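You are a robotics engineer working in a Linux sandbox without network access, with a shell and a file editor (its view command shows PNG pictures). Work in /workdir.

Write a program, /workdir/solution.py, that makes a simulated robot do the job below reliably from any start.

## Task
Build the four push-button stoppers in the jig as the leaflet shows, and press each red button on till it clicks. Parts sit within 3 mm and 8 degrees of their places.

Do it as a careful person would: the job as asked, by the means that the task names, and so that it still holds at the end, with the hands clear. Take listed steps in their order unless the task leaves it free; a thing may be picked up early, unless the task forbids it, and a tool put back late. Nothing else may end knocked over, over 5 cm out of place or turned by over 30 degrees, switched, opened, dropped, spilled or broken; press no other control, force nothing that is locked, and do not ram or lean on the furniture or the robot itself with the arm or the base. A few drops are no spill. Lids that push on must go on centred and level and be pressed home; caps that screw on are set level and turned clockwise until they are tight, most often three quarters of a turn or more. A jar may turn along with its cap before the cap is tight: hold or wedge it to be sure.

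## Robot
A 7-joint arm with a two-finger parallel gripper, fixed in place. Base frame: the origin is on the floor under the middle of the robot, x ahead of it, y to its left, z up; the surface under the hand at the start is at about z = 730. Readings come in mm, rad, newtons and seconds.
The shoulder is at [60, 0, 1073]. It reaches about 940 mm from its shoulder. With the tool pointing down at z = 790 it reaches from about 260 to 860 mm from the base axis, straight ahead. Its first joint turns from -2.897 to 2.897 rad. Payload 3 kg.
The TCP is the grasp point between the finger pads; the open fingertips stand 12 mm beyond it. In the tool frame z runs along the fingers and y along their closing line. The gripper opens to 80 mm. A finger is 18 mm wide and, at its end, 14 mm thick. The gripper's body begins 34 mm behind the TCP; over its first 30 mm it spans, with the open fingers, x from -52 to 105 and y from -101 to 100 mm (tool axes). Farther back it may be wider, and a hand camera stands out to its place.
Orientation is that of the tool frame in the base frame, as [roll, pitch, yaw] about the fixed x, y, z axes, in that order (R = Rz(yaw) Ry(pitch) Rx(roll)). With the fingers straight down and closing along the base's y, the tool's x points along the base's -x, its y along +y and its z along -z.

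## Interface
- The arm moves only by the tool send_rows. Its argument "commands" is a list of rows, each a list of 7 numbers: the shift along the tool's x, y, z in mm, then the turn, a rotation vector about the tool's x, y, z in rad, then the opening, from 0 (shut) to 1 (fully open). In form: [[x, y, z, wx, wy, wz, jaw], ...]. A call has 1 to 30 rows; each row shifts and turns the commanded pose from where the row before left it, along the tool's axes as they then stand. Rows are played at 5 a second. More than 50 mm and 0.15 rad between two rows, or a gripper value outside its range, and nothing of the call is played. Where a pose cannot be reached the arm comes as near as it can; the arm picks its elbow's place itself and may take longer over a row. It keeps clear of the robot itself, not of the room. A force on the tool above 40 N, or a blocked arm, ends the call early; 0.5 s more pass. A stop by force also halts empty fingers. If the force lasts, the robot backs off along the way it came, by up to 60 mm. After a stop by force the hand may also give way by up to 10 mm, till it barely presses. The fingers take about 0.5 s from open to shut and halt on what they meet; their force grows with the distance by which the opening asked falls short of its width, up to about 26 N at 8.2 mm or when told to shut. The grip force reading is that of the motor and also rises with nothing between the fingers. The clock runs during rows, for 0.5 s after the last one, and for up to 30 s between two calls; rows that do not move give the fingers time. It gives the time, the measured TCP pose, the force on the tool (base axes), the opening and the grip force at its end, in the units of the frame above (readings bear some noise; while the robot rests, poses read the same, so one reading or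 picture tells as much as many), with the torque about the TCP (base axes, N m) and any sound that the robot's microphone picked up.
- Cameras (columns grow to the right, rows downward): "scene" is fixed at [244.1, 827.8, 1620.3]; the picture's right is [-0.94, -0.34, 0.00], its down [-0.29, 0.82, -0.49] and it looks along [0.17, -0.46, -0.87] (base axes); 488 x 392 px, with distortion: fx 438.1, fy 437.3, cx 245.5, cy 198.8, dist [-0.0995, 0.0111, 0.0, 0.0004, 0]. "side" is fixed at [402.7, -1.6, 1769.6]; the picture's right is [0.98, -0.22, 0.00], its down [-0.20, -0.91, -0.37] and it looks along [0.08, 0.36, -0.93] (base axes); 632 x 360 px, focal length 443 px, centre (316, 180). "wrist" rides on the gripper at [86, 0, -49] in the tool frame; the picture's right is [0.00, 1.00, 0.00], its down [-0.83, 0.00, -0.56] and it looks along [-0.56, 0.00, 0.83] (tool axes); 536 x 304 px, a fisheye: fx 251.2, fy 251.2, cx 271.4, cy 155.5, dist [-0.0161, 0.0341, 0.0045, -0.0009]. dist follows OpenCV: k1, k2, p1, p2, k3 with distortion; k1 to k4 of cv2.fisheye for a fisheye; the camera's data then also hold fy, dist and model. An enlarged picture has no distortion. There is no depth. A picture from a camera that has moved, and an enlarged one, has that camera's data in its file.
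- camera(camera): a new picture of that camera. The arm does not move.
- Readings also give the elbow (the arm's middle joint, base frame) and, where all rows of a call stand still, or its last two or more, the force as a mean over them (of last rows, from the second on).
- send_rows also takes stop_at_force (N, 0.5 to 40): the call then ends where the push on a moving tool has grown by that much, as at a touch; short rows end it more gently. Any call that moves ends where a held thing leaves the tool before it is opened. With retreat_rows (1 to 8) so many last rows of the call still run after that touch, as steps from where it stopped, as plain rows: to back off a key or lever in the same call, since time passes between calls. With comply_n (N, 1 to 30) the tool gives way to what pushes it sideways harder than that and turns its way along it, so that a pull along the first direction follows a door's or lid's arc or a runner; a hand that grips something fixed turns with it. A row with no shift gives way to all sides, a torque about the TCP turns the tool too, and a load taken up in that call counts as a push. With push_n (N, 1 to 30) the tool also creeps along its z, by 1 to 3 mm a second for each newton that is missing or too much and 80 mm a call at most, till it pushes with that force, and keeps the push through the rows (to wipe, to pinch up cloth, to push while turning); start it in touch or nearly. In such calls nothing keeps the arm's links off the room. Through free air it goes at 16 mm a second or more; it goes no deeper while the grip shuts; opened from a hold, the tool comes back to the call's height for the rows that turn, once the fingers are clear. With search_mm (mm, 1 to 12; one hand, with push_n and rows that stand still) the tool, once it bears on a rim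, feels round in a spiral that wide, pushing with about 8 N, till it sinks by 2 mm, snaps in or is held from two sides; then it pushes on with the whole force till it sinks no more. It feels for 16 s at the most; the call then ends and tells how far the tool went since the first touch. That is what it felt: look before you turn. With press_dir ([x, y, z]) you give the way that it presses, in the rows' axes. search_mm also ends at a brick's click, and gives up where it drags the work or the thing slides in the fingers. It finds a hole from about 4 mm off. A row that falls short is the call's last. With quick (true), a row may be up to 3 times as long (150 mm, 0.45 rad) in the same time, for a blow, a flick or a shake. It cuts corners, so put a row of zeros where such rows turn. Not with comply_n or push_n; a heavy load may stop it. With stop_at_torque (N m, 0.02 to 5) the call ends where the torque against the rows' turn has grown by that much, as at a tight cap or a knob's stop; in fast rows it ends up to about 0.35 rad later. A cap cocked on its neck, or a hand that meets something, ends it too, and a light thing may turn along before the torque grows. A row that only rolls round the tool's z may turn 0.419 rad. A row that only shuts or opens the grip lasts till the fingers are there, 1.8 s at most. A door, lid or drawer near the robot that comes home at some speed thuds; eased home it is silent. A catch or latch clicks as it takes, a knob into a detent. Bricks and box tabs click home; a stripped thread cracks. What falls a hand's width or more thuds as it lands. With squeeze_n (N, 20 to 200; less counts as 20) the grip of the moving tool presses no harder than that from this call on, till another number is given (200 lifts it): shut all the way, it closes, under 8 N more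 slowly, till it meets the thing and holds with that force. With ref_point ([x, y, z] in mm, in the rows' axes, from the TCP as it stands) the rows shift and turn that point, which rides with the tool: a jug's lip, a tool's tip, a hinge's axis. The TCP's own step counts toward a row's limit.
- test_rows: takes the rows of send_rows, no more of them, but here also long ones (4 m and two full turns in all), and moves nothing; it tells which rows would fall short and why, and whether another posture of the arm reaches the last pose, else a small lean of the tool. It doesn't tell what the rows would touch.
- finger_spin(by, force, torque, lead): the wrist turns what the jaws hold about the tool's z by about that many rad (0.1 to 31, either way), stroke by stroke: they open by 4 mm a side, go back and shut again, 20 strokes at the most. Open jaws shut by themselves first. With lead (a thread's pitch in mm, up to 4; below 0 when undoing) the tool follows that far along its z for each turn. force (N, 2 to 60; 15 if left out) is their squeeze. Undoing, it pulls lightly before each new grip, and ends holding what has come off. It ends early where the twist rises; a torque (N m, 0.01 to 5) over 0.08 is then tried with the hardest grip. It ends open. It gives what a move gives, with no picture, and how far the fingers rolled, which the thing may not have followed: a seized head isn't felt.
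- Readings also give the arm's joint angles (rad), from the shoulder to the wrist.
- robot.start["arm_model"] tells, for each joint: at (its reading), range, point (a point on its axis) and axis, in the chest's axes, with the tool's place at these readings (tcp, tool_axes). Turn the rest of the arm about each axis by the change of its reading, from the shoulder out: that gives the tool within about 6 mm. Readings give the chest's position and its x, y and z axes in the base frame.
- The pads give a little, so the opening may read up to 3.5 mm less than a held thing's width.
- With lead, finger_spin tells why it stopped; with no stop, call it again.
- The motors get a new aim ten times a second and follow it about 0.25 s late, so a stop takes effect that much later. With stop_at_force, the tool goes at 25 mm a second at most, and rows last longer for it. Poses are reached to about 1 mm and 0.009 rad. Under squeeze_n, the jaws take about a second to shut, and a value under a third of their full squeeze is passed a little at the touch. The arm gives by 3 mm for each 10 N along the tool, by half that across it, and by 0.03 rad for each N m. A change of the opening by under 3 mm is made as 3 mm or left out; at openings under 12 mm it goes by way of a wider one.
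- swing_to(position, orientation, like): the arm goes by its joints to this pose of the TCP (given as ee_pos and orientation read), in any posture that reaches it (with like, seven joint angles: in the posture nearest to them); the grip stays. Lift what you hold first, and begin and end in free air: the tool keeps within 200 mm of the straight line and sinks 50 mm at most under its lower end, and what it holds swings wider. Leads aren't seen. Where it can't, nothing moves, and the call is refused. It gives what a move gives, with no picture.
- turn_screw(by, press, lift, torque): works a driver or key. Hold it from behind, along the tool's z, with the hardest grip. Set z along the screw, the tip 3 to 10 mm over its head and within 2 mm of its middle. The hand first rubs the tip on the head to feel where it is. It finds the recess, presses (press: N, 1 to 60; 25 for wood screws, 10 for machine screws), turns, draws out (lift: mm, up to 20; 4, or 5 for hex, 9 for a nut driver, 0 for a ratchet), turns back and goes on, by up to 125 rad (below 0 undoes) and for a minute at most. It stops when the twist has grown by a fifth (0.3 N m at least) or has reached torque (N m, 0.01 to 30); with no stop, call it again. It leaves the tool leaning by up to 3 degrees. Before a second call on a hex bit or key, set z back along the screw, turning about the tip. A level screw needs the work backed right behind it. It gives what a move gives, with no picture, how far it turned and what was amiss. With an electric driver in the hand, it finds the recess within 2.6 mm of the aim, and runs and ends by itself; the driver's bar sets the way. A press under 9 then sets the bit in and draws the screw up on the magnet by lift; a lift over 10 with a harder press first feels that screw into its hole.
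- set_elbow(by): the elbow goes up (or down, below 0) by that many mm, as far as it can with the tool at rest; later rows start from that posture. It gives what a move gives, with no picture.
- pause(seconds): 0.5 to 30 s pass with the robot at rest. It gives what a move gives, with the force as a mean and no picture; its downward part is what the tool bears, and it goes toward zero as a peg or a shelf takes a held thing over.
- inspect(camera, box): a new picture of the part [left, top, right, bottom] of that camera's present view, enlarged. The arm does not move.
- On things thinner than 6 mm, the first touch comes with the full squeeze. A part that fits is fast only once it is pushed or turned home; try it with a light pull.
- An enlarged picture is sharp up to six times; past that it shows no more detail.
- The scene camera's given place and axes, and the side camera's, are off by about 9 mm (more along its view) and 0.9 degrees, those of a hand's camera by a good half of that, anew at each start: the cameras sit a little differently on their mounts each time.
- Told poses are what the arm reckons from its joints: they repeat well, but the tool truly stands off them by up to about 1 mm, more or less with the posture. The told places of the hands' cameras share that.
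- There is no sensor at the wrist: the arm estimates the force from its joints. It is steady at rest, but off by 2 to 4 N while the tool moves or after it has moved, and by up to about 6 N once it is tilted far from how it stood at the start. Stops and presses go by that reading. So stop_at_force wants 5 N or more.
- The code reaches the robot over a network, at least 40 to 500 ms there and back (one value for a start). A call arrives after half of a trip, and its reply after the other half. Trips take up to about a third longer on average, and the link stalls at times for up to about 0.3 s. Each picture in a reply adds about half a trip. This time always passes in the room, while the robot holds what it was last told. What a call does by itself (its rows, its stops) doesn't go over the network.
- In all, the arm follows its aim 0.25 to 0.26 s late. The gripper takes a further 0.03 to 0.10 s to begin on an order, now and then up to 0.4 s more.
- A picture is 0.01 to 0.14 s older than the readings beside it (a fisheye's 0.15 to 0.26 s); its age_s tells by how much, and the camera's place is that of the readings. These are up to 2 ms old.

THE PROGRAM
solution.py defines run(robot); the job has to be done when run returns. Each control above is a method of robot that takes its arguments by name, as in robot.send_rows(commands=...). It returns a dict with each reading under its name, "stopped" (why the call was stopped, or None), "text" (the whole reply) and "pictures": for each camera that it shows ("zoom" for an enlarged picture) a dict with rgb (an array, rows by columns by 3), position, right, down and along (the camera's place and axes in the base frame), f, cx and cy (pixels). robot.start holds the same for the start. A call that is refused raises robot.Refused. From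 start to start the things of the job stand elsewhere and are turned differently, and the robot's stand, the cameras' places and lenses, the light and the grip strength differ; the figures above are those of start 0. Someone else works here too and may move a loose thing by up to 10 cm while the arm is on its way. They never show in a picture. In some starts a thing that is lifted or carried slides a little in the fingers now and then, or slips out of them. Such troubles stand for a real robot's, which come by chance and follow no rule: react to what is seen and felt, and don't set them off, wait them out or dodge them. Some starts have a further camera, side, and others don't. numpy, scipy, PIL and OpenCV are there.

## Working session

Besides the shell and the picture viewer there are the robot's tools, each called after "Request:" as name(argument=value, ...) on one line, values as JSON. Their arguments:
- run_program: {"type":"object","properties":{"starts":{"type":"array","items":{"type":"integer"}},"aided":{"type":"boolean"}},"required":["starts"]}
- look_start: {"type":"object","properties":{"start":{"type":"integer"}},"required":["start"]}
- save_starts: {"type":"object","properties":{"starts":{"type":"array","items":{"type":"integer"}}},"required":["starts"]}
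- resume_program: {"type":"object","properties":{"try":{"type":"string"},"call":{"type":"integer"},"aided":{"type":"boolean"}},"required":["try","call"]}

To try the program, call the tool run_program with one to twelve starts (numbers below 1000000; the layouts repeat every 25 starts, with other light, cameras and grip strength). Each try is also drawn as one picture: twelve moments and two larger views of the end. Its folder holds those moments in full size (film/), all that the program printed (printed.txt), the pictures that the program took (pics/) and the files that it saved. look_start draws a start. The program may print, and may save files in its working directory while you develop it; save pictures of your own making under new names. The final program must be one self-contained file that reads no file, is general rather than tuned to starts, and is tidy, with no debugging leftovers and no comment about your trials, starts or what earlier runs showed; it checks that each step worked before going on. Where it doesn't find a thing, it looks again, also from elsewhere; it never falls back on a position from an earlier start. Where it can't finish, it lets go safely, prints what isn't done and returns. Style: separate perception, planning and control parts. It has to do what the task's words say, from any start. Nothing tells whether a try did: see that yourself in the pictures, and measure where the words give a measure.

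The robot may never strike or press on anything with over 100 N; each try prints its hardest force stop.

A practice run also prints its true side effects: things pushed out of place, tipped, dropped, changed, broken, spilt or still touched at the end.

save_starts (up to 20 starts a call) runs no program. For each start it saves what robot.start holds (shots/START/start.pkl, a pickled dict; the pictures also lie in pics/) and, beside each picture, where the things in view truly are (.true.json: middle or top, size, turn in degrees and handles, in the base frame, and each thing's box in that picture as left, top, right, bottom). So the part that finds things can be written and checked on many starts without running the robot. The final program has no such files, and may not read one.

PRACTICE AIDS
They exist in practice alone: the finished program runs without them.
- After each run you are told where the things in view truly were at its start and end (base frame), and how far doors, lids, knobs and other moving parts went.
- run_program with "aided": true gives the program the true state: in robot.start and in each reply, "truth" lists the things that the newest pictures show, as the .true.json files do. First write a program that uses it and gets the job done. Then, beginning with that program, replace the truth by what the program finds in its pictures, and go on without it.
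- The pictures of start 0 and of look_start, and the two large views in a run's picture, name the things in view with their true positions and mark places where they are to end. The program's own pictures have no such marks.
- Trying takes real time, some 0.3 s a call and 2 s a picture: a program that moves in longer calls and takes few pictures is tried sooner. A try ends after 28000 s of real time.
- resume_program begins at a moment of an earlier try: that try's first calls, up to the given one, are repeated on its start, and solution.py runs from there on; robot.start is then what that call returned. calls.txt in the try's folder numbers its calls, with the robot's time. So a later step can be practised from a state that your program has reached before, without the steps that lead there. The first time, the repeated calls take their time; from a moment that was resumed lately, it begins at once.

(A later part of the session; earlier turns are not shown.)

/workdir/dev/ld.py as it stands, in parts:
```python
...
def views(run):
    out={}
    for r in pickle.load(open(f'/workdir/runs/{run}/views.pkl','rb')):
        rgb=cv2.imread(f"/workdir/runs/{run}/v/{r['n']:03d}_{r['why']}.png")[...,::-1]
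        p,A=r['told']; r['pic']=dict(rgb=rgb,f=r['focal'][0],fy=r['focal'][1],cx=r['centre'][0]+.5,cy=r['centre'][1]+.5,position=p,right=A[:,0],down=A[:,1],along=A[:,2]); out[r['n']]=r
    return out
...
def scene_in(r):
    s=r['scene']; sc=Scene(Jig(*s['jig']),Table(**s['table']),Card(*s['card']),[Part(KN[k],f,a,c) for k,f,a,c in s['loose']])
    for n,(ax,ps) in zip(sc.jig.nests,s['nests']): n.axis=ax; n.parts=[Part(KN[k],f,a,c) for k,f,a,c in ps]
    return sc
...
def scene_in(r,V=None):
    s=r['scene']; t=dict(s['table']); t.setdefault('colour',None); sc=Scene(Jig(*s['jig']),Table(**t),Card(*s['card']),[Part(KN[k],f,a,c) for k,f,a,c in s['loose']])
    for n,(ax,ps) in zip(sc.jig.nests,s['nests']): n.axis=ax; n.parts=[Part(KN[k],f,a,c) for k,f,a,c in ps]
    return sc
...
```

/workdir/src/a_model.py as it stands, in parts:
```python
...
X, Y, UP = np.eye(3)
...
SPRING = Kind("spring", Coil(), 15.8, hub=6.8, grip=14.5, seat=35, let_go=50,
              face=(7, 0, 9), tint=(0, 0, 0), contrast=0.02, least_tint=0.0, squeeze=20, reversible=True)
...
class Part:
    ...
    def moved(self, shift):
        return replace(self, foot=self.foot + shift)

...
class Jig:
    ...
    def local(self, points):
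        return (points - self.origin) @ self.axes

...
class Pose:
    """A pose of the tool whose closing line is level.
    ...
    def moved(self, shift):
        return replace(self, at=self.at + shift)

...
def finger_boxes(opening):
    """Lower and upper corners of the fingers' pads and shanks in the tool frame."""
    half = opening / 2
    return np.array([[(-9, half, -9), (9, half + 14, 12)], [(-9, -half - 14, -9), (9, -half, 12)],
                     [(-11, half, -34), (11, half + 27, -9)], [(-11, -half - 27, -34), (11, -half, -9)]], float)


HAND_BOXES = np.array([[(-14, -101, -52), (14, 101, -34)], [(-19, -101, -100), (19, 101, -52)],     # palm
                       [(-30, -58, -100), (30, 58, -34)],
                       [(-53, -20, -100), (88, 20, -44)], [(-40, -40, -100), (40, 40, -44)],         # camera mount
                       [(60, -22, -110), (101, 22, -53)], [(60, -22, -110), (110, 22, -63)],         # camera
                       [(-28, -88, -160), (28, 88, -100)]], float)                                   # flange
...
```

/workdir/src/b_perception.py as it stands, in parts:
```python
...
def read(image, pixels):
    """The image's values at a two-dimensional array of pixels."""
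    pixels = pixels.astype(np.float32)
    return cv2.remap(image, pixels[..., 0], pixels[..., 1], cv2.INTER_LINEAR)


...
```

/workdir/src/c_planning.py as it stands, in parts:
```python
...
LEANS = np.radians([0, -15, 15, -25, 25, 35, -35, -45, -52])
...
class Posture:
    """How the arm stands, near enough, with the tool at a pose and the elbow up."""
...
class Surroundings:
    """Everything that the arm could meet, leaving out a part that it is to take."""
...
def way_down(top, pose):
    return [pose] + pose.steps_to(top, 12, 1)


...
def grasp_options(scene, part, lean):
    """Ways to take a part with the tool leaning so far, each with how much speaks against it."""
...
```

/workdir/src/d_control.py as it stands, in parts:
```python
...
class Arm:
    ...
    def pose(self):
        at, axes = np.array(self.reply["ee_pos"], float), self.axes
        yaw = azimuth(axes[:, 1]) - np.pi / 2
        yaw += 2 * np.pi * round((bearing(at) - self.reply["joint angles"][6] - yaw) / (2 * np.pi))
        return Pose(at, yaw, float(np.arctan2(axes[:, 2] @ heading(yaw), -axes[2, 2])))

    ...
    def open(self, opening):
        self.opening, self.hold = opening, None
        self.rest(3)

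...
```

```bash
cd /workdir; sed -n 355,405p src/a_model.py; sed -n 1,70p src/c_planning.py
```

```text
    def at_height(self, z):
        return self.moved((z - self.at[2]) * UP)

    def is_like(self, other):
        return (level_distance(self.at, other.at) < 15
                and abs(self.yaw - other.yaw) < 0.4 and abs(self.lean - other.lean) < 0.1)

    def towards(self, other, share):
        return Pose(self.at + share * (other.at - self.at), self.yaw + share * (other.yaw - self.yaw),
                    self.lean + share * (other.lean - self.lean))

    def steps_to(self, other, step, angle):
        swing = np.hypot(other.yaw - self.yaw, other.lean - self.lean)
        count = int(np.ceil(max(np.linalg.norm(other.at - self.at) / step, swing / angle, 1e-6)))
        return [self.towards(other, (i + 1) / count) for i in range(count)]


def finger_boxes(opening):
    """Lower and upper corners of the fingers' pads and shanks in the tool frame."""
    half = opening / 2
    return np.array([[(-9, half, -9), (9, half + 14, 12)], [(-9, -half - 14, -9), (9, -half, 12)],
                     [(-11, half, -34), (11, half + 27, -9)], [(-11, -half - 27, -34), (11, -half, -9)]], float)


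HAND_BOXES = np.array([[(-14, -101, -52), (14, 101, -34)], [(-19, -101, -100), (19, 101, -52)],     # palm
                       [(-30, -58, -100), (30, 58, -34)],
                       [(-53, -20, -100), (88, 20, -44)], [(-40, -40, -100), (40, 40, -44)],         # camera mount
                       [(60, -22, -110), (101, 22, -53)], [(60, -22, -110), (110, 22, -63)],         # camera
                       [(-28, -88, -160), (28, 88, -100)]], float)                                   # flange
CUBE = lattice([0, 1], [0, 1], [0, 1])


def box_corners(boxes):
    return boxes[:, :1] + CUBE * (boxes[:, 1:] - boxes[:, :1])


@dataclass
class Block:
    """A box that rides with the tool and hides part of a picture."""
    pose: Pose
    box: np.ndarray

    def contains(self, points):
        local = (points - self.pose.at) @ self.pose.axes
        return ((local > self.box[0] - [1.5, 0, 0]) & (local < self.box[1] + [1.5, 0, 1])).all(-1)

    def skin(self):
        return self.pose.at + box_corners(self.box[None] + [[-2], [2]])[0] @ self.pose.axes.T


# ======================================================================================
# Planning
# ======================================================================================

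SHOULDER = np.array([60.0, 0.0, 1073.0])
UPPER_ARM, FOREARM, FOREARM_BEND = 326.6, 392.8, 0.212
ARM_REACH = 714.0                         # from the shoulder to the wrist, with a little in hand
WRIST_BACK, WRIST_ASIDE = 207.0, 88.0     # the wrist from the TCP, along and across the tool
TWIST_RANGE = (-1.7, 3.35)                # of the tool against the forearm
FOREARM_BALLS = np.array([(0, 0, 58), (0, 78, 57), (70, 88, 44), (140, 78, 44), (200, 45, 52),
                          (265, 0, 62), (335, 0, 62)], float)       # back from the wrist, to its left, radius
CARRY = 74.0                              # height of a carried part's underside over the table
ROOMY = 4.0                               # a gap that needs no second thought
LANE = 95.0                               # parts are carried past the nests this far before or behind them
RIGHTS_ITSELF = 0.6                       # the tilt from which any part falls back on its foot
LEANS = np.radians([0, -15, 15, -25, 25, 35, -35, -45, -52])


@dataclass
class Grasp:
    part: Part
    pose: Pose
    opening: float
    room: float = 0.0

    @property
    def above(self):
        """Where the hand looks at the part from, and lifts it to."""
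        return self.pose.moved(max(TABLE_HEIGHT + CARRY - self.part.bottom, 25) * UP)


@dataclass
class Hold:
    """A part in the fingers, with its pose in the tool frame."""
    kind: Kind
    foot: np.ndarray
    axes: np.ndarray

    @classmethod
    def of(cls, part, pose):
        return cls(part.kind, (part.foot - pose.at) @ pose.axes, pose.axes.T @ part.axes)

    def part(self, pose):
        return Part(self.kind, pose.at + pose.axes @ self.foot, pose.axes @ self.axes)

    def skin(self):
        return self.foot + self.kind.shape.skin @ self.axes.T


def bearing(point):
    return azimuth(point - SHOULDER)


class Posture:
    """How the arm stands, near enough, with the tool at a pose and the elbow up."""

    def __init__(self, pose):
        along = pose.axes[:, 2]
        head = pose.at - WRIST_BACK * along
        wrist = head - WRIST_ASIDE * unit(head - SHOULDER)
        for _ in range(2):
            span, outward = np.linalg.norm(wrist - SHOULDER), heading(bearing(wrist))
            corner = np.arccos(np.clip((span ** 2 + FOREARM ** 2 - UPPER_ARM ** 2) / (2 * span * FOREARM), -1, 1))
            dip = np.arcsin((SHOULDER[2] - wrist[2]) / span) + corner + FOREARM_BEND
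            lead = min(dip, 0.7, np.arctan2(-along[2], along @ outward) - 0.25)
            ahead = outward * np.cos(lead) - UP * np.sin(lead)
            inward = unit(along * (ahead @ along) - ahead)
            wrist = head + WRIST_ASIDE * inward
        left, forearm = cross(along, inward), outward * np.cos(dip) - UP * np.sin(dip)
        twist = np.arctan2(-pose.axes[:, 0] @ left, pose.axes[:, 0] @ inward)
```

```bash
cd /workdir; cat src/d_control.py
```

```text
# ======================================================================================
# Control
# ======================================================================================

OVER_NESTS = 102.0        # height of the TCP over the table at which the fingers clear a finished stopper


class Trouble(Exception):
    """A step did not work; the message says how."""


class Lost(Trouble):
    """No part of a kind can be had."""


class Dropped(Trouble):
    """The held part has left the fingers."""

    def __init__(self, kind):
        super().__init__(f"the {kind.name} left the fingers")
        self.kind = kind


class Arm:
    """Moves of the tool between poses, and of the fingers."""

    def __init__(self, robot):
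        self.robot, self.reply = robot, robot.start
        self.opening = min(self.reply["grip_width"], FULL_OPENING)
        self.hold = None
        self.clicked = False

    @property
    def axes(self):
        return Rotation.from_euler("xyz", self.reply["orientation"]).as_matrix()

    @property
    def pose(self):
        at, axes = np.array(self.reply["ee_pos"], float), self.axes
        yaw = azimuth(axes[:, 1]) - np.pi / 2
        yaw += 2 * np.pi * round((bearing(at) - self.reply["joint angles"][6] - yaw) / (2 * np.pi))
        return Pose(at, yaw, float(np.arctan2(axes[:, 2] @ heading(yaw), -axes[2, 2])))

    @property
    def width(self):
        return self.reply["grip_width"]

    @property
    def fingers(self):
        return [Block(self.pose, box) for box in finger_boxes(self.width)]

    def send(self, rows, **options):
        """Plays rows of shift and turn; tells whether they ran to their end."""
        jaw = min(self.opening / FULL_OPENING, 1.0)
        self.reply = self.robot.send_rows(commands=[[*map(float, row), jaw] for row in rows], **options)
        self.clicked |= any(line.startswith("heard") and ("snap" in line or "click" in line)
                            for line in self.reply["text"].splitlines())
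        if self.hold and self.width < self.hold.kind.width - 5:
            kind = self.hold.kind
            self.open(kind.width + 8)
            raise Dropped(kind)
        return not self.reply["stopped"]

    def rest(self, rows, **options):
        return self.send(np.zeros((rows, 6)), **options)

    def move(self, route, step=None, **options):
        """Goes straight from pose to pose; tells whether nothing stopped it."""
        step = step or (22 if self.hold else 42)
        poses = [pose for a, b in zip([self.pose] + route, route) for pose in a.steps_to(b, step, 0.13)]
        for first in range(0, len(poses), 29):
            at, axes, rows = self.pose.at, self.axes, []
            for pose in poses[first:first + 29]:
                swing = Rotation.from_matrix(axes.T @ pose.axes).as_rotvec()
                swing = unit(swing) * min(np.linalg.norm(swing), 0.145) * (np.linalg.norm(swing) > 0.007)
                rows.append([*((pose.at - at) @ axes), *swing])
                at, axes = pose.at, axes @ turn(swing)
            if not self.send(rows + [np.zeros(6)], **options):
                return False
        return True

    def raise_elbow(self):
        """Brings an elbow that has drifted aside back to the top, where the plans expect it."""
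        if abs((self.reply["elbow"] - SHOULDER) @ Posture(self.pose).aside) > 120:
            with suppress(self.robot.Refused):
                self.reply = self.robot.set_elbow(by=150)

    def settle(self, pose, tolerance=0.35):
        """Goes to a pose close by and takes out the error that a move leaves."""
        for _ in range(4):
            if abs(self.pose.at - pose.at).max() < tolerance:
                return
            self.move([pose])

    def lower(self, pose, step, force):
        """Goes to a pose gently; tells whether it got there without meeting anything."""
        self.move([pose], step, stop_at_force=force)
        return np.linalg.norm(self.pose.at - pose.at) < 2.0

    def open(self, opening):
        self.opening, self.hold = opening, None
        self.rest(3)

    def close(self, squeeze):
        self.opening = 0.0
        self.rest(6, squeeze_n=squeeze)


class HandCamera:
    def __init__(self, arm):
        self.arm, self.correction = arm, np.zeros(6)
        self.lens = self.whole()
        self.mount = (self.lens.eye - arm.pose.at) @ arm.axes, arm.axes.T @ self.lens.axes

    def aim(self, target, distance, yaw, lean):
        """The pose that has the target in the middle of the picture."""
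        pose = Pose(target, yaw, lean)
        return pose.moved(-pose.axes @ (self.mount[0] + distance * self.mount[1][:, 2]))

    def eye(self, pose):
        return pose.at + pose.axes @ self.mount[0]

    def whole(self):
        return View(self.arm.robot.camera(camera="wrist")["pictures"]["wrist"], self.correction)

    def shoot(self, points, margin=4):
        """An enlarged picture that takes in the points."""
        self.lens.told = self.arm.pose.at + self.arm.axes @ self.mount[0], self.arm.axes @ self.mount[1]
        pixels = self.lens.correct(self.correction).project(points)
        lower = np.clip(pixels.min(0) - margin, 0, self.lens.size - 24)
        upper = np.clip(pixels.max(0) + margin, lower + 24, self.lens.size)
        reply = self.arm.robot.inspect(camera="wrist", box=[float(edge) for edge in (*lower, *upper)])
        return View(reply["pictures"]["zoom"], self.correction, self.arm.fingers)


class Builder:
    """The job, step by step."""

    def __init__(self, robot):
        self.robot, self.arm = robot, Arm(robot)
        self.camera = HandCamera(self.arm)
        self.scene, self.steps = None, None

    # ---------------------------------------------------------------- getting to know the table

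    def locate_jig(self):
        """Finds the jig roughly and brings the hand high over it."""
        arm, high = self.arm, TABLE_HEIGHT + 325
        guesses = [find_jig(View(picture), TABLE_HEIGHT) for picture in self.robot.start["pictures"].values()]
        lookouts = [(jig.origin, jig.facing) for jig in guesses if jig]
        bearings = bearing(arm.pose.at) + np.array([0, -0.7, 0.7, -1.4])
        lookouts += [(SHOULDER + 520 * heading(angle), angle) for angle in bearings]
        arm.opening = FULL_OPENING
        for target, facing in lookouts:
            arm.move([arm.pose.at_height(high), Pose(target - 90 * heading(facing), facing).at_height(high)])
            jig = find_jig(self.camera.whole(), TABLE_HEIGHT)
            if jig:
                return jig
        raise Trouble("the jig was not found")

    def calibrate_camera(self, jig):
        """Looks at the empty nests from several sides; gives the exact jig."""
        target = jig.place([0, 0, PLATE_HEIGHT])
        outline = jig.place(lattice([-150, 150], [-36, 36], [PLATE_HEIGHT]))
        sides = [(0, -30, 280), (70, 0, 300), (0, 0, 260), (-70, 0, 300), (0, 20, 280), (0, 0, 190)]
        for attempt in range(3):
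            views = []
            for yaw, lean, distance in sides:
                pose = self.camera.aim(target, distance + 15 * attempt, jig.facing + np.radians(yaw), np.radians(lean))
                self.arm.move([pose])
                self.arm.rest(1)
                views.append(self.camera.shoot(outline))
            correction, found, misfit = calibrate(views, jig)
            if misfit < 0.8:
                self.camera.correction = correction
                return found
        raise Trouble("the nests could not be measured")

    def measure_table(self, jig):
        """Finds the table's edges, and the walls beside it."""
        for away, height in ((-135, 335), (-170, 380), (-100, 400)):
            self.arm.move([Pose(jig.place([0, away, height]), jig.facing)])
            self.arm.rest(1)
            table = find_table(self.camera.whole(), jig)
            if table:
                return table
        raise Trouble("the table's edges were not found")

    def read_leaflet(self, jig):
        """Finds the leaflet and reads which body goes in which nest."""
        card = None
        for right, distance in ((0, 450), (-70, 420), (70, 420), (0, 500)):
            self.arm.move([self.camera.aim(jig.place([right, 220, 115]), distance, jig.facing, np.radians(28))])
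            card = find_card([self.camera.shoot(jig.place(lattice([-340, 340], [130, 300], [0, 200])))], jig) or card
            if card:
                panel = card.place(*lattice([95, 210], [160, 240]).T)
                bodies = read_body_order(self.camera.shoot(panel), card)
                if bodies:
                    return card, bodies
        raise Trouble("the leaflet could not be read")

    # ---------------------------------------------------------------- keeping track of the parts

    def note(self, parts, bonus=0.0):
        """Maps freshly seen parts where no surer one stands, favouring them by bonus; gives those that are new."""
        def yields(known, part):
            if part.kind is known.kind:
                return part.score + bonus > known.score
            return part.kind is not SPRING and (known.kind is SPRING or part.score > known.score)

        new = []
        for part in parts:
            rivals = [other for other in self.scene.loose if part.overlaps(other)]
            if not rivals:
                new.append(part)
            if all(yields(other, part) and not other.astray for other in rivals):
                self.scene.loose = [other for other in self.scene.loose if other not in rivals] + [part]
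        return new

    def look_over(self, area):
        """A picture of an area (left, right, near, far) of the table, and the upright parts in it."""
        table = self.scene.table
        shown = table.clip(area, 25)
        view = self.camera.shoot(self.scene.jig.place(lattice(np.linspace(shown[0], shown[1], 3), shown[2:], [0, 35])))
        if self.arm.hold:
            view.covers.append(self.arm.hold.part(self.arm.pose))
        return view, spot_parts(view, self.scene, table.clip(area))

    def survey(self, shift=0.0):
        """Maps the upright parts afresh."""
        jig, table, seen = self.scene.jig, self.scene.table, []
        self.arm.opening = FULL_OPENING
        rights = np.linspace(table.left + 135, table.right - 135, 4) + shift
        for right in rights[::-1] if jig.local(self.arm.pose.at)[0] > 0 else rights:
            self.travel(in_the_open(self.scene, Pose(jig.place([right, -50, 305]), jig.facing, np.radians(-10))))
            for near, far in ((table.near - 5, 40), (-10, table.far - 30)):
                seen += self.look_over((right - 180, right + 180, near, far))[1]
        self.scene.loose = [part for part in self.scene.loose if part.astray]
        self.note(seen)

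    def study(self, kind, point, likely=None):
        """Looks at a point from two sides for a part that lies in any way; maps it, or else the likely one."""
        views = []
        for pose in plan_looks(self.scene, point, self.camera):
            self.travel(pose)
            self.arm.rest(1)
            views.append(self.camera.shoot(point + (CUBE - 0.5) * (80 if kind is SPRING else 125)))
        part = (fit_fallen(views, self.scene, kind, point) if views else None) or likely
        if part:
            self.scene.loose.append(part)
        return part is not None

    def seek(self, kind, place):
        """Looks round a place for a part of this kind that the map lacks; tells whether it found one."""
        scene = self.scene
        right, away, _ = scene.jig.local(place)
        self.arm.opening = FULL_OPENING
        lookout = Pose(scene.jig.place([right, min(away - 20, 0), 230]), scene.jig.facing, np.radians(-14))
        self.travel(in_the_open(scene, lookout))
        view, parts = self.look_over(scene.jig.square(place, LOOK_ROUND))
        parts = [part for part in parts if part.score > PLAIN_FIT]
        self.note([part for part in parts if part.kind is not kind])
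        standing = [part for part in parts if not any(part.overlaps(other) for other in scene.loose)]
        if any(self.study(kind, part.middle, part) for part in standing):
            return True
        return any(self.study(kind, point) for point in suspect_places(view, scene, kind, place))

    def lacks(self, kind):
        """Whether the map has fewer parts of this kind than the job takes."""
        known = sum(part.kind is kind for part in self.scene.loose + self.scene.jig.built())
        return known < sum(step.count(kind) for step in self.steps)

    def search(self, kind, place, shift=0.0):
        """Looks for the parts of this kind that the map lacks, from a place outward over the table."""
        jig, table = self.scene.jig, self.scene.table
        others = jig.place(lattice(np.linspace(table.left + 110, table.right - 110, 5) + shift / 2,
                                   np.linspace(table.near + 110, table.far - 130, 3), [0]))
        for lookout in [place, *sorted(others, key=lambda other: level_distance(other, place))]:
            if self.lacks(kind):
                self.seek(kind, lookout)

    def sight(self, part):
        """Looks at a part and its neighbours from over it; gives the part as it is now, or None."""
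        scene = self.scene
        view, parts = self.look_over(scene.jig.square(part.middle, 62))
        rivals = [other for other in parts
                  if other.overlaps(part) and other.kind not in (part.kind, SPRING) and not part.astray]
        seen = None if rivals else fit_mapped(view, scene, part)
        scene.loose.remove(part)
        self.note(rivals + [other for other in parts if not other.overlaps(part)], bonus=0.15)
        if seen:
            scene.loose.append(seen)
        return seen

    # ---------------------------------------------------------------- handling parts

    def travel(self, goal):
        arm = self.arm
        for _ in range(3):
            route = plan_route(self.scene, arm.pose, goal, max(arm.opening, arm.width), arm.hold)
            arrived = route and arm.move(route) and np.linalg.norm(arm.pose.at - goal.at) < 5
            arm.raise_elbow()
            if arrived:
                return
            self.rise(min(arm.pose.at[2] - self.scene.jig.table + 30, 200))
        raise Trouble("the hand could not get to where it was wanted")

    def rise(self, height):
        self.arm.move([self.arm.pose.at_height(max(self.arm.pose.at[2], self.scene.jig.table + height))])

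    def take(self, grasp):
        """Takes a loose part; tells whether it is in the fingers."""
        arm, scene, kind = self.arm, self.scene, grasp.part.kind
        arm.opening = grasp.opening
        self.travel(grasp.above)
        part = self.sight(grasp.part)
        if part is None:
            scene.failed.append(grasp.pose)
            self.search(kind, grasp.part.middle)
            return False
        grasp = replace(grasp, part=part, pose=grasp.pose.moved(part.foot - grasp.part.foot))
        room = Surroundings(scene, without=part).room(way_down(grasp.above, grasp.pose), grasp.opening)
        if room < min(grasp.room, ROOMY) - 0.9:
            return False
        arm.move([grasp.above])
        if arm.lower(grasp.pose.moved(2 * UP), 5, 9):
            arm.settle(grasp.pose, 0.5)
            hold = Hold.of(part, arm.pose)
            arm.close(kind.squeeze)
            if -4.5 < arm.width - kind.width < 1.5:
                scene.loose.remove(part)
                arm.hold = hold
                arm.move([grasp.above])
                return True
            arm.open(grasp.opening)
        scene.failed.append(grasp.pose)
        scene.loose.remove(part)
        arm.move([grasp.above])
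        self.search(kind, part.middle)
        return False

    def put_down(self):
        """Sets the held part on bare table, as nearly upright as it can."""
        arm, scene, hold = self.arm, self.scene, self.arm.hold
        for _ in range(3):
            goal = plan_put_down(scene, hold, arm.pose)
            if goal is None:
                break
            self.travel(goal.moved(CARRY * UP))
            part = hold.part(goal)
            _, neighbours = self.look_over(scene.jig.square(part.middle, 62))
            if any(level_distance(other.middle, part.middle) < 70 for other in self.note(neighbours)):
                continue
            arm.move([goal.moved(25 * UP)])
            arm.lower(goal, 2, 6)
            arm.open(hold.kind.width + 14)
            arm.move([goal.moved(CARRY * UP)])
            if not self.study(hold.kind, part.middle):
                self.search(hold.kind, part.middle)
            return
        raise Trouble(f"there is no room to put the {hold.kind.name} down")

    def fetch(self, kind, nest):
        """Gets a part of this kind into the upright hand, standing it up or making room first if need be."""
        shifts = [-45, 45]
        for _ in range(14):
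            grasp = choose_grasp(self.scene, kind, nest.floor) or choose_clearing(self.scene, kind)
            if grasp is None and not shifts:
                break
            if grasp is None:
                self.survey(shifts[-1])
                self.search(kind, nest.floor, shifts.pop())
            elif self.take(grasp):
                if grasp.part.kind is kind and grasp.pose.lean == 0 and grasp.part.tilt < 0.07:
                    return
                self.put_down()
        raise Lost(f"no {kind.name} could be picked up")

    # ---------------------------------------------------------------- building

    def check_hold(self):
        """Measures the part in the fingers; tells whether it still sits as it was taken."""
        arm = self.arm
        expected = arm.hold.part(arm.pose)
        view = self.camera.shoot(np.vstack([expected.skin(), expected.moved(-8 * UP).skin()]), 14)
        part = fit_held(view, expected, arm.axes)
        if part.score < GOOD_FIT:
            return False
        arm.hold = Hold.of(part, arm.pose)
        return part.tilt < 0.075 and np.linalg.norm(part.middle - expected.middle) < 2.5

    def over_nest(self, nest, height):
        """The pose that centres the held part over a nest, its foot so high over the plate."""
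        pose = Pose(nest.axis, self.scene.jig.facing)
        return pose.moved(nest.axis + height * UP - self.arm.hold.part(pose).foot)

    def insert(self, nest):
        """Lowers the held part into its place; tells whether it went in and was let go."""
        arm, kind = self.arm, self.arm.hold.kind
        entry = NEST_RING.height if kind is STEM else STEM.shape.height
        self.travel(self.over_nest(nest, STEM.shape.height + 16))
        for _ in range(3):
            arm.move([self.over_nest(nest, entry + 16)])
            if not self.check_hold():
                break
            arm.settle(self.over_nest(nest, entry + 3))
            if kind is BUTTON:
                home = self.press_on(nest)
            else:
                home = arm.lower(self.over_nest(nest, kind.let_go), 2.5, 12 if kind is SEAL else 7)
            if home:
                arm.open(kind.width + 12)
                self.rise(OVER_NESTS)
                return True
        arm.move([self.over_nest(nest, STEM.shape.height + 16)])
        return False

    def press_on(self, nest):
        """Sets the held button on its stem and presses; tells whether it clicked."""
        arm = self.arm
        arm.lower(self.over_nest(nest, BUTTON.seat + 0.5), 1.5, 6)
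        for options in ({"push_n": 11}, {"push_n": 16}, {"push_n": 16, "search_mm": 2}):
            if not arm.clicked:
                arm.rest(10, **options)
        return arm.clicked

    def confirm(self, nest, kind, in_doubt):
        """Looks whether a part of this kind sits home in the nest, and notes where the stem's tip is."""
        arm, scene = self.arm, self.scene
        arm.open(70)
        for swing in (0, 0.6):
            self.travel(Pose(nest.floor, scene.jig.facing + swing).at_height(scene.jig.table + OVER_NESTS))
            view = self.camera.shoot(np.vstack([nest.seated(kind).skin(), nest.seated(STEM).skin()]), 10)
            part = fit_seated(view, nest, kind, scene.table, in_doubt) if kind is not BUTTON or arm.clicked else None
            if part:
                nest.parts.append(part)
            if nest.parts and nest.parts[-1].kind is not BUTTON:
                nest.axis = find_axis(view, nest)
            if part:
                return True
        return False

    def attempt(self, nest, kind):
        """One go at adding a part to a nest; tells whether it is home."""
        arm = self.arm
        try:
            if arm.hold:
                self.put_down()
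            self.fetch(kind, nest)
            arm.clicked = False
            if not self.insert(nest):
                self.put_down()
                return self.confirm(nest, kind, in_doubt=True)
            if self.confirm(nest, kind, in_doubt=False):
                return True
            self.search(kind, nest.floor)
        except Dropped as drop:
            place = arm.pose.at
            self.rise(OVER_NESTS)
            if drop.kind is kind and level_distance(place, nest.floor) < 40 and self.confirm(nest, kind, in_doubt=True):
                return True
            self.search(drop.kind, place)
        return False

    def add(self, nest, kind):
        """Adds a part to a nest; gives why that could not be done, or None."""
        reason = "it would not go in"
        for _ in range(6):
            try:
                if self.attempt(nest, kind):
                    return None
            except Lost as trouble:
                return str(trouble)
            except (Trouble, self.robot.Refused) as trouble:
                reason = str(trouble)
        return reason

    # ---------------------------------------------------------------- the job

    def prepare(self):
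        jig = self.calibrate_camera(self.locate_jig())
        table = self.measure_table(jig)
        card, bodies = self.read_leaflet(jig)
        self.scene = Scene(jig, table, card)
        self.steps = [[STEM] * 4, [SEAL] * 4, bodies, [SPRING] * 4, [BUTTON] * 4]
        self.survey()
        if len(self.scene.loose) < 20:
            known = self.scene.loose
            self.survey(45)
            self.note(known)

    def build(self):
        """Does the leaflet's steps in their order; gives what is left undone."""
        undone = []
        for done, step in enumerate(self.steps):
            for nest, kind in zip(self.scene.jig.nests, step):
                reason = self.add(nest, kind) if len(nest.parts) == done else None
                if reason:
                    undone.append(f"nest {nest.name} from the {kind.name} on ({reason})")
        return undone

    def withdraw(self):
        """Lets go of anything held, on the table or else on what is under it, and takes the hand clear."""
        arm = self.arm
        with suppress(Trouble, self.robot.Refused):
            if arm.hold:
                self.put_down()
        with suppress(Trouble, self.robot.Refused):
            if arm.hold:
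                arm.lower(arm.pose.moved((self.scene.jig.table - arm.hold.part(arm.pose).bottom) * UP), 2, 6)
                arm.open(arm.hold.kind.width + 10)
        arm.move([arm.pose.at_height(max(arm.pose.at[2], TABLE_HEIGHT + 190))])


def run(robot):
    builder = Builder(robot)
    try:
        builder.prepare()
        undone = builder.build()
    except (Trouble, robot.Refused) as trouble:
        undone = [f"all four stoppers ({trouble})"]
    finally:
        builder.withdraw()
    print("Not done: " + "; ".join(undone) if undone else "All four stoppers are built and their buttons clicked.")
```

```bash
cd /workdir; ls runs/022_start26 | head; . dev/show.sh; terse 022_start26 "" 9999 170 | tail -50; cat src/z_dev.py
```

```text
calls.txt
film
film.png
log.txt
pics
printed.txt
solution.py
v
views.pkl
#91 held <stem [436.5, 338.9, 765.3] ax s0.71> moved [-0.13, 1.15, -0.29] 
#101 take stem   s0.74 (37,462,768) y48 l0> o30 r30.0>]
#111 held <stem [490.4, 285.1, 765.5] ax s0.69> moved [-0.15, -0.09, -0.22] 
#118 take seal   s0.76 (310,563,743) y41 l0> o48 r12.7>]
#130 held <seal [330.6, 446.2, 812.5] ax s0.86> moved [-0.79, 0.62, -0.34] 
#138 take seal   s0.75 (241,621,743) y49 l0> o48 r30.0>]
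#151 held <seal [384.1, 392.2, 813.2] ax s0.86> moved [-0.9, 0.61, -0.53] 
#161 take seal   s0.60 (181,592,743) y43 l0> o48 r30.0>]
#171 held <seal [437.0, 338.3, 812.6] ax s0.69> moved [-0.83, 0.34, -0.6] 
#181 take seal   s0.79 (467,641,746) y147 l-45> o48 r5.3>]
#199 set_elbow stopped [28.1, 275.0, 1245.9] -> [81.0, 260.0, 1269.9] [1.618, 0.686, -0.419, 1.785, 0.387, 0.756, 0.824] s the arm can: row 1 chest position: [0.1, -
#201 fallen <seal [289.3, 621.5, 730.1] ax s0.72> 
#201 take seal   s0.72 (289,621,743) y45 l0> o48 r13.3>]
#211 held <seal [491.0, 285.5, 812.3] ax s0.84> moved [-0.39, 0.25, -0.16] 
#221 take cream body   s0.70 (567,124,760) y49 l0> o68 r26.0>]
#231 held <cream body [330.7, 445.0, 812.6] ax s0.67> moved [0.16, 0.56, 0.06] 
#241 take black body   s0.71 (442,30,760) y50 l0> o68 r30.0>]
#251 held <black body [384.2, 390.0, 812.0] ax s0.76> moved [0.04, -0.47, 0.0] 
#258 take black body   s0.70 (715,143,760) y-3 l0> o68 r10.7>]
#268 held <black body [437.4, 338.8, 813.0] ax s0.80> moved [-0.13, 0.43, -0.13] 
#278 take cream body   s0.70 (652,43,760) y-31 l0> o68 r11.0>]
#290 held <cream body [489.9, 284.8, 811.8] ax s0.67> moved [0.06, 0.45, 0.06] 
#297 take spring   s0.75 (349,595,744) y49 l0> o34 r30.0>]
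#307 held <spring [330.6, 444.6, 812.3] ax s0.63> moved [0.59, 0.24, 0.06] 
#314 take spring   s0.63 (285,207,744) y48 l0> o34 r30.0>]
#325 held <spring [382.4, 392.3, 811.9] ax s0.61> moved [0.08, 0.94, 0.03] 
#333 take spring   s0.82 (92,500,744) y41 l0> o34 r30.0>]
#346 held <spring [437.3, 338.7, 812.7] ax s0.62> moved [0.16, 0.45, -0.52] 
#353 > survey [45]
#365 > search [spring, [490.19, 284.83, 740.14], 45]
#365 > survey [-45]
#377 > search [spring, [490.19, 284.83, 740.14], -45]
#377 ! fetch Lost('no spring could be picked up')
#377 ! attempt Lost('no spring could be picked up')
#377 < add no spring could be picked up
#377 take button   s0.86 (544,360,747) y182 l0> o52 r8.8>]
#390 held <button [330.9, 444.7, 812.3] ax s0.93> moved [-0.31, 0.7, -0.17] 
#396 t719.0 n10 {'push_n': 11} [331.1, 444.2, 805.8] F [0.8, -1.3, 14.0] w 32.8 24.0 heard: snap
#396 < press_on True
#401 take button   s0.76 (428,194,747) y43 l0> o52 r28.6>]
#414 held <button [383.1, 391.3, 812.8] ax s0.90> moved [0.38, 0.81, 0.1] 
#420 t757.2 n10 {'push_n': 11} [385.1, 391.9, 806.6] F [1.4, 0.6, 12.7] w 32.8 24.7 heard: snap
#420 < press_on True
#425 take button   s0.73 (367,140,747) y50 l0> o52 r30.0>]
#435 held <button [438.1, 338.7, 812.8] ax s0.89> moved [-0.26, 0.14, -0.53] 
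#440 t790.2 n10 {'push_n': 11} [438.1, 337.9, 806.2] F [0.9, 0.4, 11.3] w 33.1 24.1 heard: snap
#440 < press_on True
#445 < build [nest D from the spring on (no spring could be picked up)]
#445 > withdraw []
#446 real 1149 cpu 84


# ------------------------------------------------------------------ dev wrapper
import re as _re, time as _time, traceback as _tb, pickle as _pk, os as _os
_LOG = open('log.txt', 'w'); _N = [0]; _DEPTH = [0]; _CUR = [None]; _TRUTH = []; _LAST = [None]; _KEEP = []
def _log(*a): print(' ' * _DEPTH[0], *a, file=_LOG, flush=True)
def _f(x):
    if isinstance(x, Part): return f"<{x.kind.name} {x.foot.round(1).tolist()} ax{x.axes[:, 2].round(2).tolist() if x.axes[2, 2] < 0.9995 else ''} s{x.score:.2f}>"
    if isinstance(x, Pose): return f"<P {x.at.round(1).tolist()} y{np.degrees(x.yaw):.0f} l{np.degrees(x.lean):.0f}>"
    if isinstance(x, Grasp): return f"<G {_f(x.part)} {_f(x.pose)} o{x.opening:.0f} r{x.room:.1f}>"
    if isinstance(x, (Kind, Nest)): return x.name
    if isinstance(x, Table): return str(x)
    if isinstance(x, (list, tuple)): return '[' + ', '.join(_f(i) for i in x) + ']'
    if isinstance(x, np.ndarray): return str(x.round(2).tolist()) if x.size < 10 else 'arr'
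    if isinstance(x, (float, np.floating)): return f'{x:.2f}'
    if isinstance(x, (int, str, bool, np.bool_, type(None))): return str(x)
    return type(x).__name__
class _Spy:
    def __init__(s, r): s.r = r; s.start = r.start; s.Refused = r.Refused
    def __getattr__(s, n):
        f = getattr(s.r, n)
        def g(**k):
            l = f(**k); _N[0] += 1
            if n in ('inspect', 'camera'): _TRUTH[:] = l.get('truth') or []
            if n == 'send_rows': _LAST[0] = l
            if n == 'send_rows':
                lines = [t[:150] for t in l['text'].split('\n') if not _re.match(r'(clock|ee_pos|orientation|ft_force|mean force|torque|grip_|joint|elbow|chest|stops so)', t)]
                _log(f"#{_N[0]} t{l['clock']} n{len(k['commands'])}", {a: b for a, b in k.items() if a != 'commands'} or '', l['ee_pos'], 'F', l['ft_force'], 'w', l['grip_width'], l['grip_force'], *lines, *(['Q', l['joint angles']] if abs(l['joint angles'][4]) > 1.6 else []))
            elif n == 'set_elbow': _log(f'#{_N[0]}', n, 'stopped', _LAST[0]['elbow'], '->', l['elbow'], l['joint angles'], l['text'][-120:].replace('\n', ' '))
            else: _log(f'#{_N[0]}', n)
            return l
        return g
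def _trace(cls, name):
    f = getattr(cls, name)
    def g(self, *a, **k):
        _log('>', name, _f(a)); _DEPTH[0] += 1
        try: r = f(self, *a, **k)
        except Exception as e:
            _DEPTH[0] -= 1; _log('!', name, repr(e)); raise
        _DEPTH[0] -= 1
        if r is not None: _log('<', name, _f(r))
        return r
    setattr(cls, name, g)
for _n, _v in list(vars(Builder).items()):
    if callable(_v) and not _n.startswith('_') and _n not in ('over_nest', 'note', 'rise', 'lacks'): _trace(Builder, _n)
_shoot = HandCamera.shoot
def _shoot2(self, *a, **k):
    v = _shoot(self, *a, **k); v.n = _N[0]; b = _CUR[0]; fr = _tb.extract_stack()
    v.truth = list(_TRUTH); v.why = [x.name for x in fr if x.name in vars(Builder)][-1]
    _os.makedirs('v', exist_ok=True); cv2.imwrite(f'v/{v.n:03d}_{v.why}.png', v.rgb[..., ::-1])
    P = lambda p: (p.kind.name, p.foot, p.axes, p.score)
    _KEEP.append(dict(n=v.n, truth=v.truth, q=self.arm.reply['joint angles'], why=v.why, told=v.told, focal=v.focal, centre=v.centre, corr=self.correction, pose=vars(self.arm.pose), width=self.arm.width,
                      hold=self.arm.hold and (self.arm.hold.kind.name, self.arm.hold.foot, self.arm.hold.axes),
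                      scene=b.scene and dict(jig=(b.scene.jig.origin, b.scene.jig.facing), table=vars(b.scene.table), card=(b.scene.card.foot, b.scene.card.facing), loose=[P(p) for p in b.scene.loose],
                                             nests=[(n.axis, [P(p) for p in n.parts]) for n in b.scene.jig.nests])))
    return v
HandCamera.shoot = _shoot2
_fit = fit_part
def fit_part(view, part, *a, **k):
    r = _fit(view, part, *a, **k)
    if _tb.extract_stack()[-2].name in (*vars(Builder), 'fit_seated', 'find_axis', 'fit_mapped'): _log('fit', _f(r), 'moved', _f(r.foot - part.foot), 'tip' if k.get('shape') else '', _true(r))
    return r
def _true(r):
    T = [t for t in _TRUTH if r.kind.name.split()[-1] == t['name'].split()[-1] and np.linalg.norm(np.array(t['centre']) - r.middle) < 25]
    return ' '.join(f"TRUE{(np.array(t['centre']) - r.middle).round(1).tolist()} {t.get('size')}" for t in T)
_fh = fit_held
def fit_held(view, e, tool):
    r = _fh(view, e, tool); _log('held', _f(r), 'moved', _f((r.middle - e.middle) @ tool), _true(r)); return r
_ff = fit_fallen
def fit_fallen(views, scene, kind, m):
    r = _ff(views, scene, kind, m); _log('fallen', _f(r), _true(r) if r else ''); return r
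_sp = suspect_places
def suspect_places(*a):
    r = _sp(*a); _log('suspects', _f(r)); return r
_cal = calibrate
def calibrate(views, jig):
    r = _cal(views, jig); _log('CAL', _f(r[0][:3]), _f(np.degrees(r[0][3:])), _f(r[1].origin), _f(np.degrees(r[1].facing)), _f(r[2])); return r
_init = Builder.__init__
def _init2(self, robot): _CUR[0] = self; _init(self, robot)
Builder.__init__ = _init2
_run = run
def run(robot):
    t = _time.time()
    try: _run(_Spy(robot))
    except Exception: _log(_tb.format_exc()); print(_tb.format_exc()[-600:])
    _pk.dump(_KEEP, open('views.pkl', 'wb')); _log('real', round(_time.time() - t), 'cpu', round(_time.process_time()))
```

```bash
cd /workdir; cat > /tmp/d1.py <<'EOF'
exec(open('/workdir/dev/ld.py').read())
V=views('022_start26')
n=max(k for k in V if k<353); r=V[n]; sc=scene_in(r)
for p in sc.loose: print(p.kind.name,p.foot.round(1),sc.jig.local(p.foot).round(1),round(p.score,2))
sp=[p for p in sc.loose if p.kind is SPRING][0]
around=Surroundings(sc,without=sp)
for lean in LEANS:
    res=[]
    for g,h in grasp_options(sc,sp,lean):
        room=around.room(way_down(g.above,g.pose),g.opening)
        res.append((round(room,1),round(np.degrees(g.pose.yaw-sc.jig.facing)),g.opening,g.pose.at.round(1).tolist()))
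    print(round(np.degrees(lean)),sorted(res,reverse=True)[:3])
print(sorted(k for k in V if 353<k<378), [V[k]['why'] for k in sorted(V) if 353<k<378])
EOF
python3 /tmp/d1.py
```

```text
button [636.6 221.7 730.1] [260.6  59.2   0. ] 0.88
button [428.6 193.8 730.1] [ 133.5 -107.9    0. ] 0.77
button [367.7 140.  730.1] [ 128.6 -189.     0. ] 0.72
spring [375.7 295.1 730.1] [ 24.4 -73.9   0. ] 0.74
button [544.5 360.9 730.1] [96.9 92.2  0. ] 0.88
0 [(np.float64(0.0), 183, 33.8, [375.7, 295.1, 744.6]), (np.float64(0.0), 183, 24.8, [375.7, 295.1, 744.6]), (np.float64(0.0), 173, 33.8, [375.7, 295.1, 744.6])]
-15 [(np.float64(0.0), 113, 33.8, [375.7, 295.1, 745.6]), (np.float64(0.0), 113, 33.8, [371.5, 296.8, 745.6]), (np.float64(0.0), 113, 24.8, [375.7, 295.1, 745.6])]
15 [(np.float64(0.0), 193, 33.8, [378.1, 298.9, 745.6]), (np.float64(0.0), 193, 33.8, [375.7, 295.1, 745.6]), (np.float64(0.0), 193, 24.8, [378.1, 298.9, 745.6])]
-25 [(np.float64(0.0), 103, 33.8, [375.7, 295.1, 746.3]), (np.float64(0.0), 103, 33.8, [371.8, 297.5, 746.3]), (np.float64(0.0), 103, 24.8, [375.7, 295.1, 746.3])]
25 [(np.float64(0.0), 193, 33.8, [378.1, 298.9, 746.3]), (np.float64(0.0), 193, 33.8, [375.7, 295.1, 746.3]), (np.float64(0.0), 193, 24.8, [378.1, 298.9, 746.3])]
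35 [(np.float64(0.0), 193, 33.8, [378.1, 298.9, 746.6]), (np.float64(0.0), 193, 33.8, [375.7, 295.1, 746.6]), (np.float64(0.0), 193, 24.8, [378.1, 298.9, 746.6])]
-35 [(np.float64(0.0), 98, 33.8, [375.7, 295.1, 746.6]), (np.float64(0.0), 98, 33.8, [372.1, 297.8, 746.6]), (np.float64(0.0), 98, 24.8, [375.7, 295.1, 746.6])]
-45 [(np.float64(0.0), 98, 33.8, [375.7, 295.1, 746.5]), (np.float64(0.0), 98, 33.8, [372.1, 297.8, 746.5]), (np.float64(0.0), 98, 24.8, [375.7, 295.1, 746.5])]
-52 [(np.float64(0.0), 98, 33.8, [375.7, 295.1, 746.1]), (np.float64(0.0), 98, 33.8, [372.1, 297.8, 746.1]), (np.float64(0.0), 98, 24.8, [375.7, 295.1, 746.1])]
[355, 356, 358, 359, 361, 362, 364, 365, 367, 368, 370, 371, 373, 374, 376, 377] ['look_over', 'look_over', 'look_over', 'look_over', 'look_over', 'look_over', 'look_over', 'look_over', 'look_over', 'look_over', 'look_over', 'look_over', 'look_over', 'look_over', 'look_over', 'look_over']
```

View /workdir/runs/022_start26/film.png

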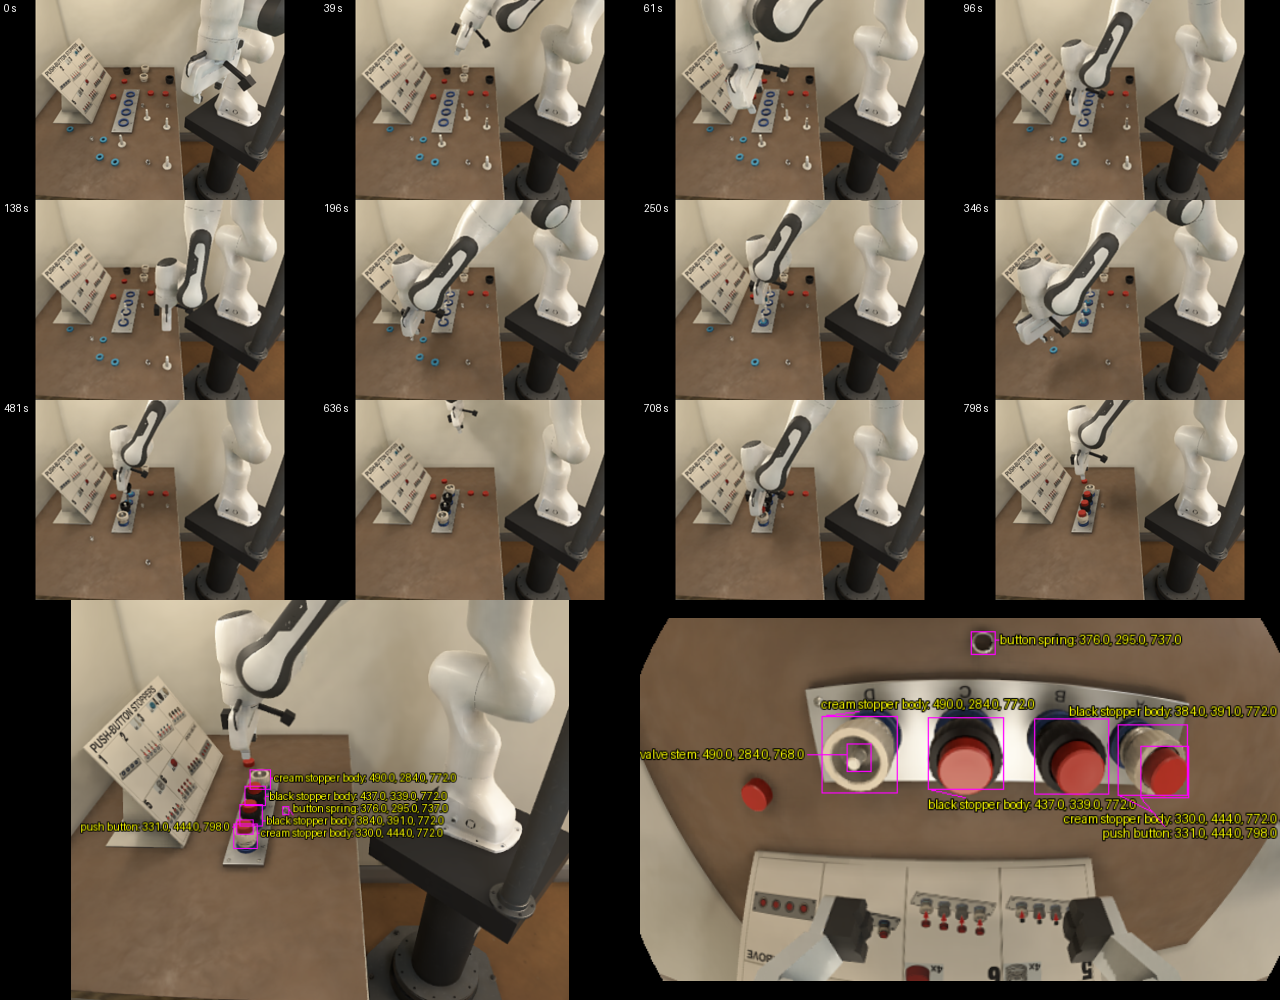

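```bash
cd /workdir; cat >> /tmp/d1.py <<'EOF'
for lean in np.radians([0,8,15,25]):
  for dy in (-20,-10,0,10,20,170,180):
    pose=Pose(sp.foot+[0,0,15.5],sc.jig.facing+np.radians(dy),lean)
    boxes=np.vstack([HAND_BOXES,finger_boxes(25)])
    local=((around.points-pose.at)@pose.axes)[:,None]
    gaps=np.sqrt((np.maximum(np.maximum(boxes[:,0]-local,local-boxes[:,1]),0)**2).sum(-1))
    i,j=np.unravel_index(gaps.argmin(),gaps.shape)
    P=Posture(pose)
    print(round(np.degrees(lean)),dy,P.reachable,round(gaps.min(),1),j,sc.jig.local(around.points[i]).round(0),round(around.room([pose],25),1), round(around.room(way_down(pose.moved(74*UP),pose),25),1))
EOF
python3 /tmp/d1.py | tail -28
```

```text
0 -20 True 0.0 3 [ 28. -21.  61.] 0.0 0.0
0 -10 True 0.0 3 [ 37. -23.  61.] 0.0 0.0
0 0 True 0.0 3 [ 37. -23.  61.] 0.0 0.0
0 10 True 0.0 3 [ 28. -21.  61.] 0.0 0.0
0 20 True 1.2 0 [112. -26.  50.] 1.2 1.2
0 170 True 0.0 3 [41.  3. 62.] 0.0 0.0
0 180 True 0.0 3 [41.  3. 62.] 0.0 0.0
8 -20 True 7.3 3 [ 28. -21.  61.] 7.3 7.3
8 -10 True 8.4 3 [ 37. -23.  61.] 8.4 8.4
8 0 True 7.4 3 [ 37. -23.  61.] 7.4 7.4
8 10 True 6.0 3 [ 37. -23.  61.] 6.0 6.0
8 20 True 6.2 3 [ 28. -21.  61.] 6.2 6.2
8 170 True 0.0 3 [41.  4. 51.] 0.0 0.0
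8 180 True 0.0 3 [41.  4. 51.] 0.0 0.0
15 -20 False 9.0 8 [  0. -46.  10.] -inf -inf
15 -10 False 12.2 8 [  0. -46.  10.] -inf -inf
15 0 False 15.7 3 [ 37. -23.  61.] -inf -inf
15 10 False 12.3 9 [ 50. -46.  10.] -inf -inf
15 20 False 9.5 9 [ 50. -46.  10.] -inf -inf
15 170 True 0.0 3 [41.  4. 40.] 0.0 0.0
15 180 True 0.0 3 [40.  5. 40.] 0.0 0.0
25 -20 False 7.7 8 [  0. -46.  10.] -inf -inf
25 -10 False 10.4 8 [  0. -46.  10.] -inf -inf
25 0 False 14.7 8 [  0. -46.  10.] -inf -inf
25 10 False 10.5 9 [ 50. -46.  10.] -inf -inf
25 20 False 7.8 9 [ 40. -46.  10.] -inf -inf
25 170 True 0.0 2 [-20. -18.  50.] 0.0 0.0
25 180 True 0.0 2 [-28. -23.  57.] 0.0 0.0
```

```bash
cd /workdir; ls runs | tr '\n' ' '; nproc; cat /tmp/t3.py | head -40
```

```text
002_start0 003_start0 004_start0 004_start3 005_start1 005_start10 005_start2 005_start4 005_start6 005_start8 006_start0 007_start0 008_start0 009_start0 010_start0 011_start0 012_start0 013_start6 014_start10 014_start4 014_start6 015_start0 015_start1 015_start10 015_start2 015_start4 015_start6 016_start0 016_start2 016_start3 017_start0 017_start2 017_start3 017_start5 018_start7 018_start9 019_start0 019_start3 019_start5 019_start8 020_start1 020_start11 020_start2 020_start6 021_start11 021_start3 021_start5 021_start7 021_start8 021_start9 022_start25 022_start26 022_start27 022_start29 022_start31 022_start35 2
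__name__='x'; exec(open('dev/t_plan.py').read())
sc=scene_of([k for k in LAY if str(k)=='3'][0]); xy=sc.jig.place([366,116,0]); print(level_distance(xy,SHOULDER),sc.jig.local(sc.card.foot),[(p.kind.name,sc.jig.local(p.foot)[:2].round()) for p in sc.loose if level_distance(p.foot,xy)<150])
for t in (0,180):
    p=lying(CREAM_BODY,xy[:2],t,0); g=plan_grasp(sc,p); print(g and show(sc,g))
for s in LAY:
  sc=scene_of(s); out=[]
  for p in list(sc.loose):
    t=time.time(); g=plan_grasp(sc,p)
    if g is None: out.append(f'NONE {p.kind.name}'); continue
    st=Pose(sc.jig.nests[1].floor+92*UP,sc.jig.facing); r=plan_route(sc,st,g.above,g.opening,None); sc.loose.remove(p); h=Hold.of(p,g.pose)
    if g.pose.lean:
        pd=plan_put_down(sc,h,g.above); r2=pd and plan_route(sc,g.above,pd.moved(CARRY*UP),p.kind.width,h)
        out.append(f"{p.kind.name} l{np.degrees(g.pose.lean):.0f} r{g.room:.0f}→{pd and round(np.degrees(pd.lean))} t{np.degrees(h.part(pd).tilt):.0f} d{h.part(pd).bottom-730:.0f}")
    else:
        goal=Pose(sc.jig.nests[2].floor+(72+p.kind.grip)*UP,sc.jig.facing); r2=plan_route(sc,g.above,goal,p.kind.width,h)
    if not r or not r2 or time.time()-t>3: out.append(f'ROUTE {p.kind.name} {bool(r)} {bool(r2)} {time.time()-t:.0f}')
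    sc.loose.append(p)
  print(s,out)
```

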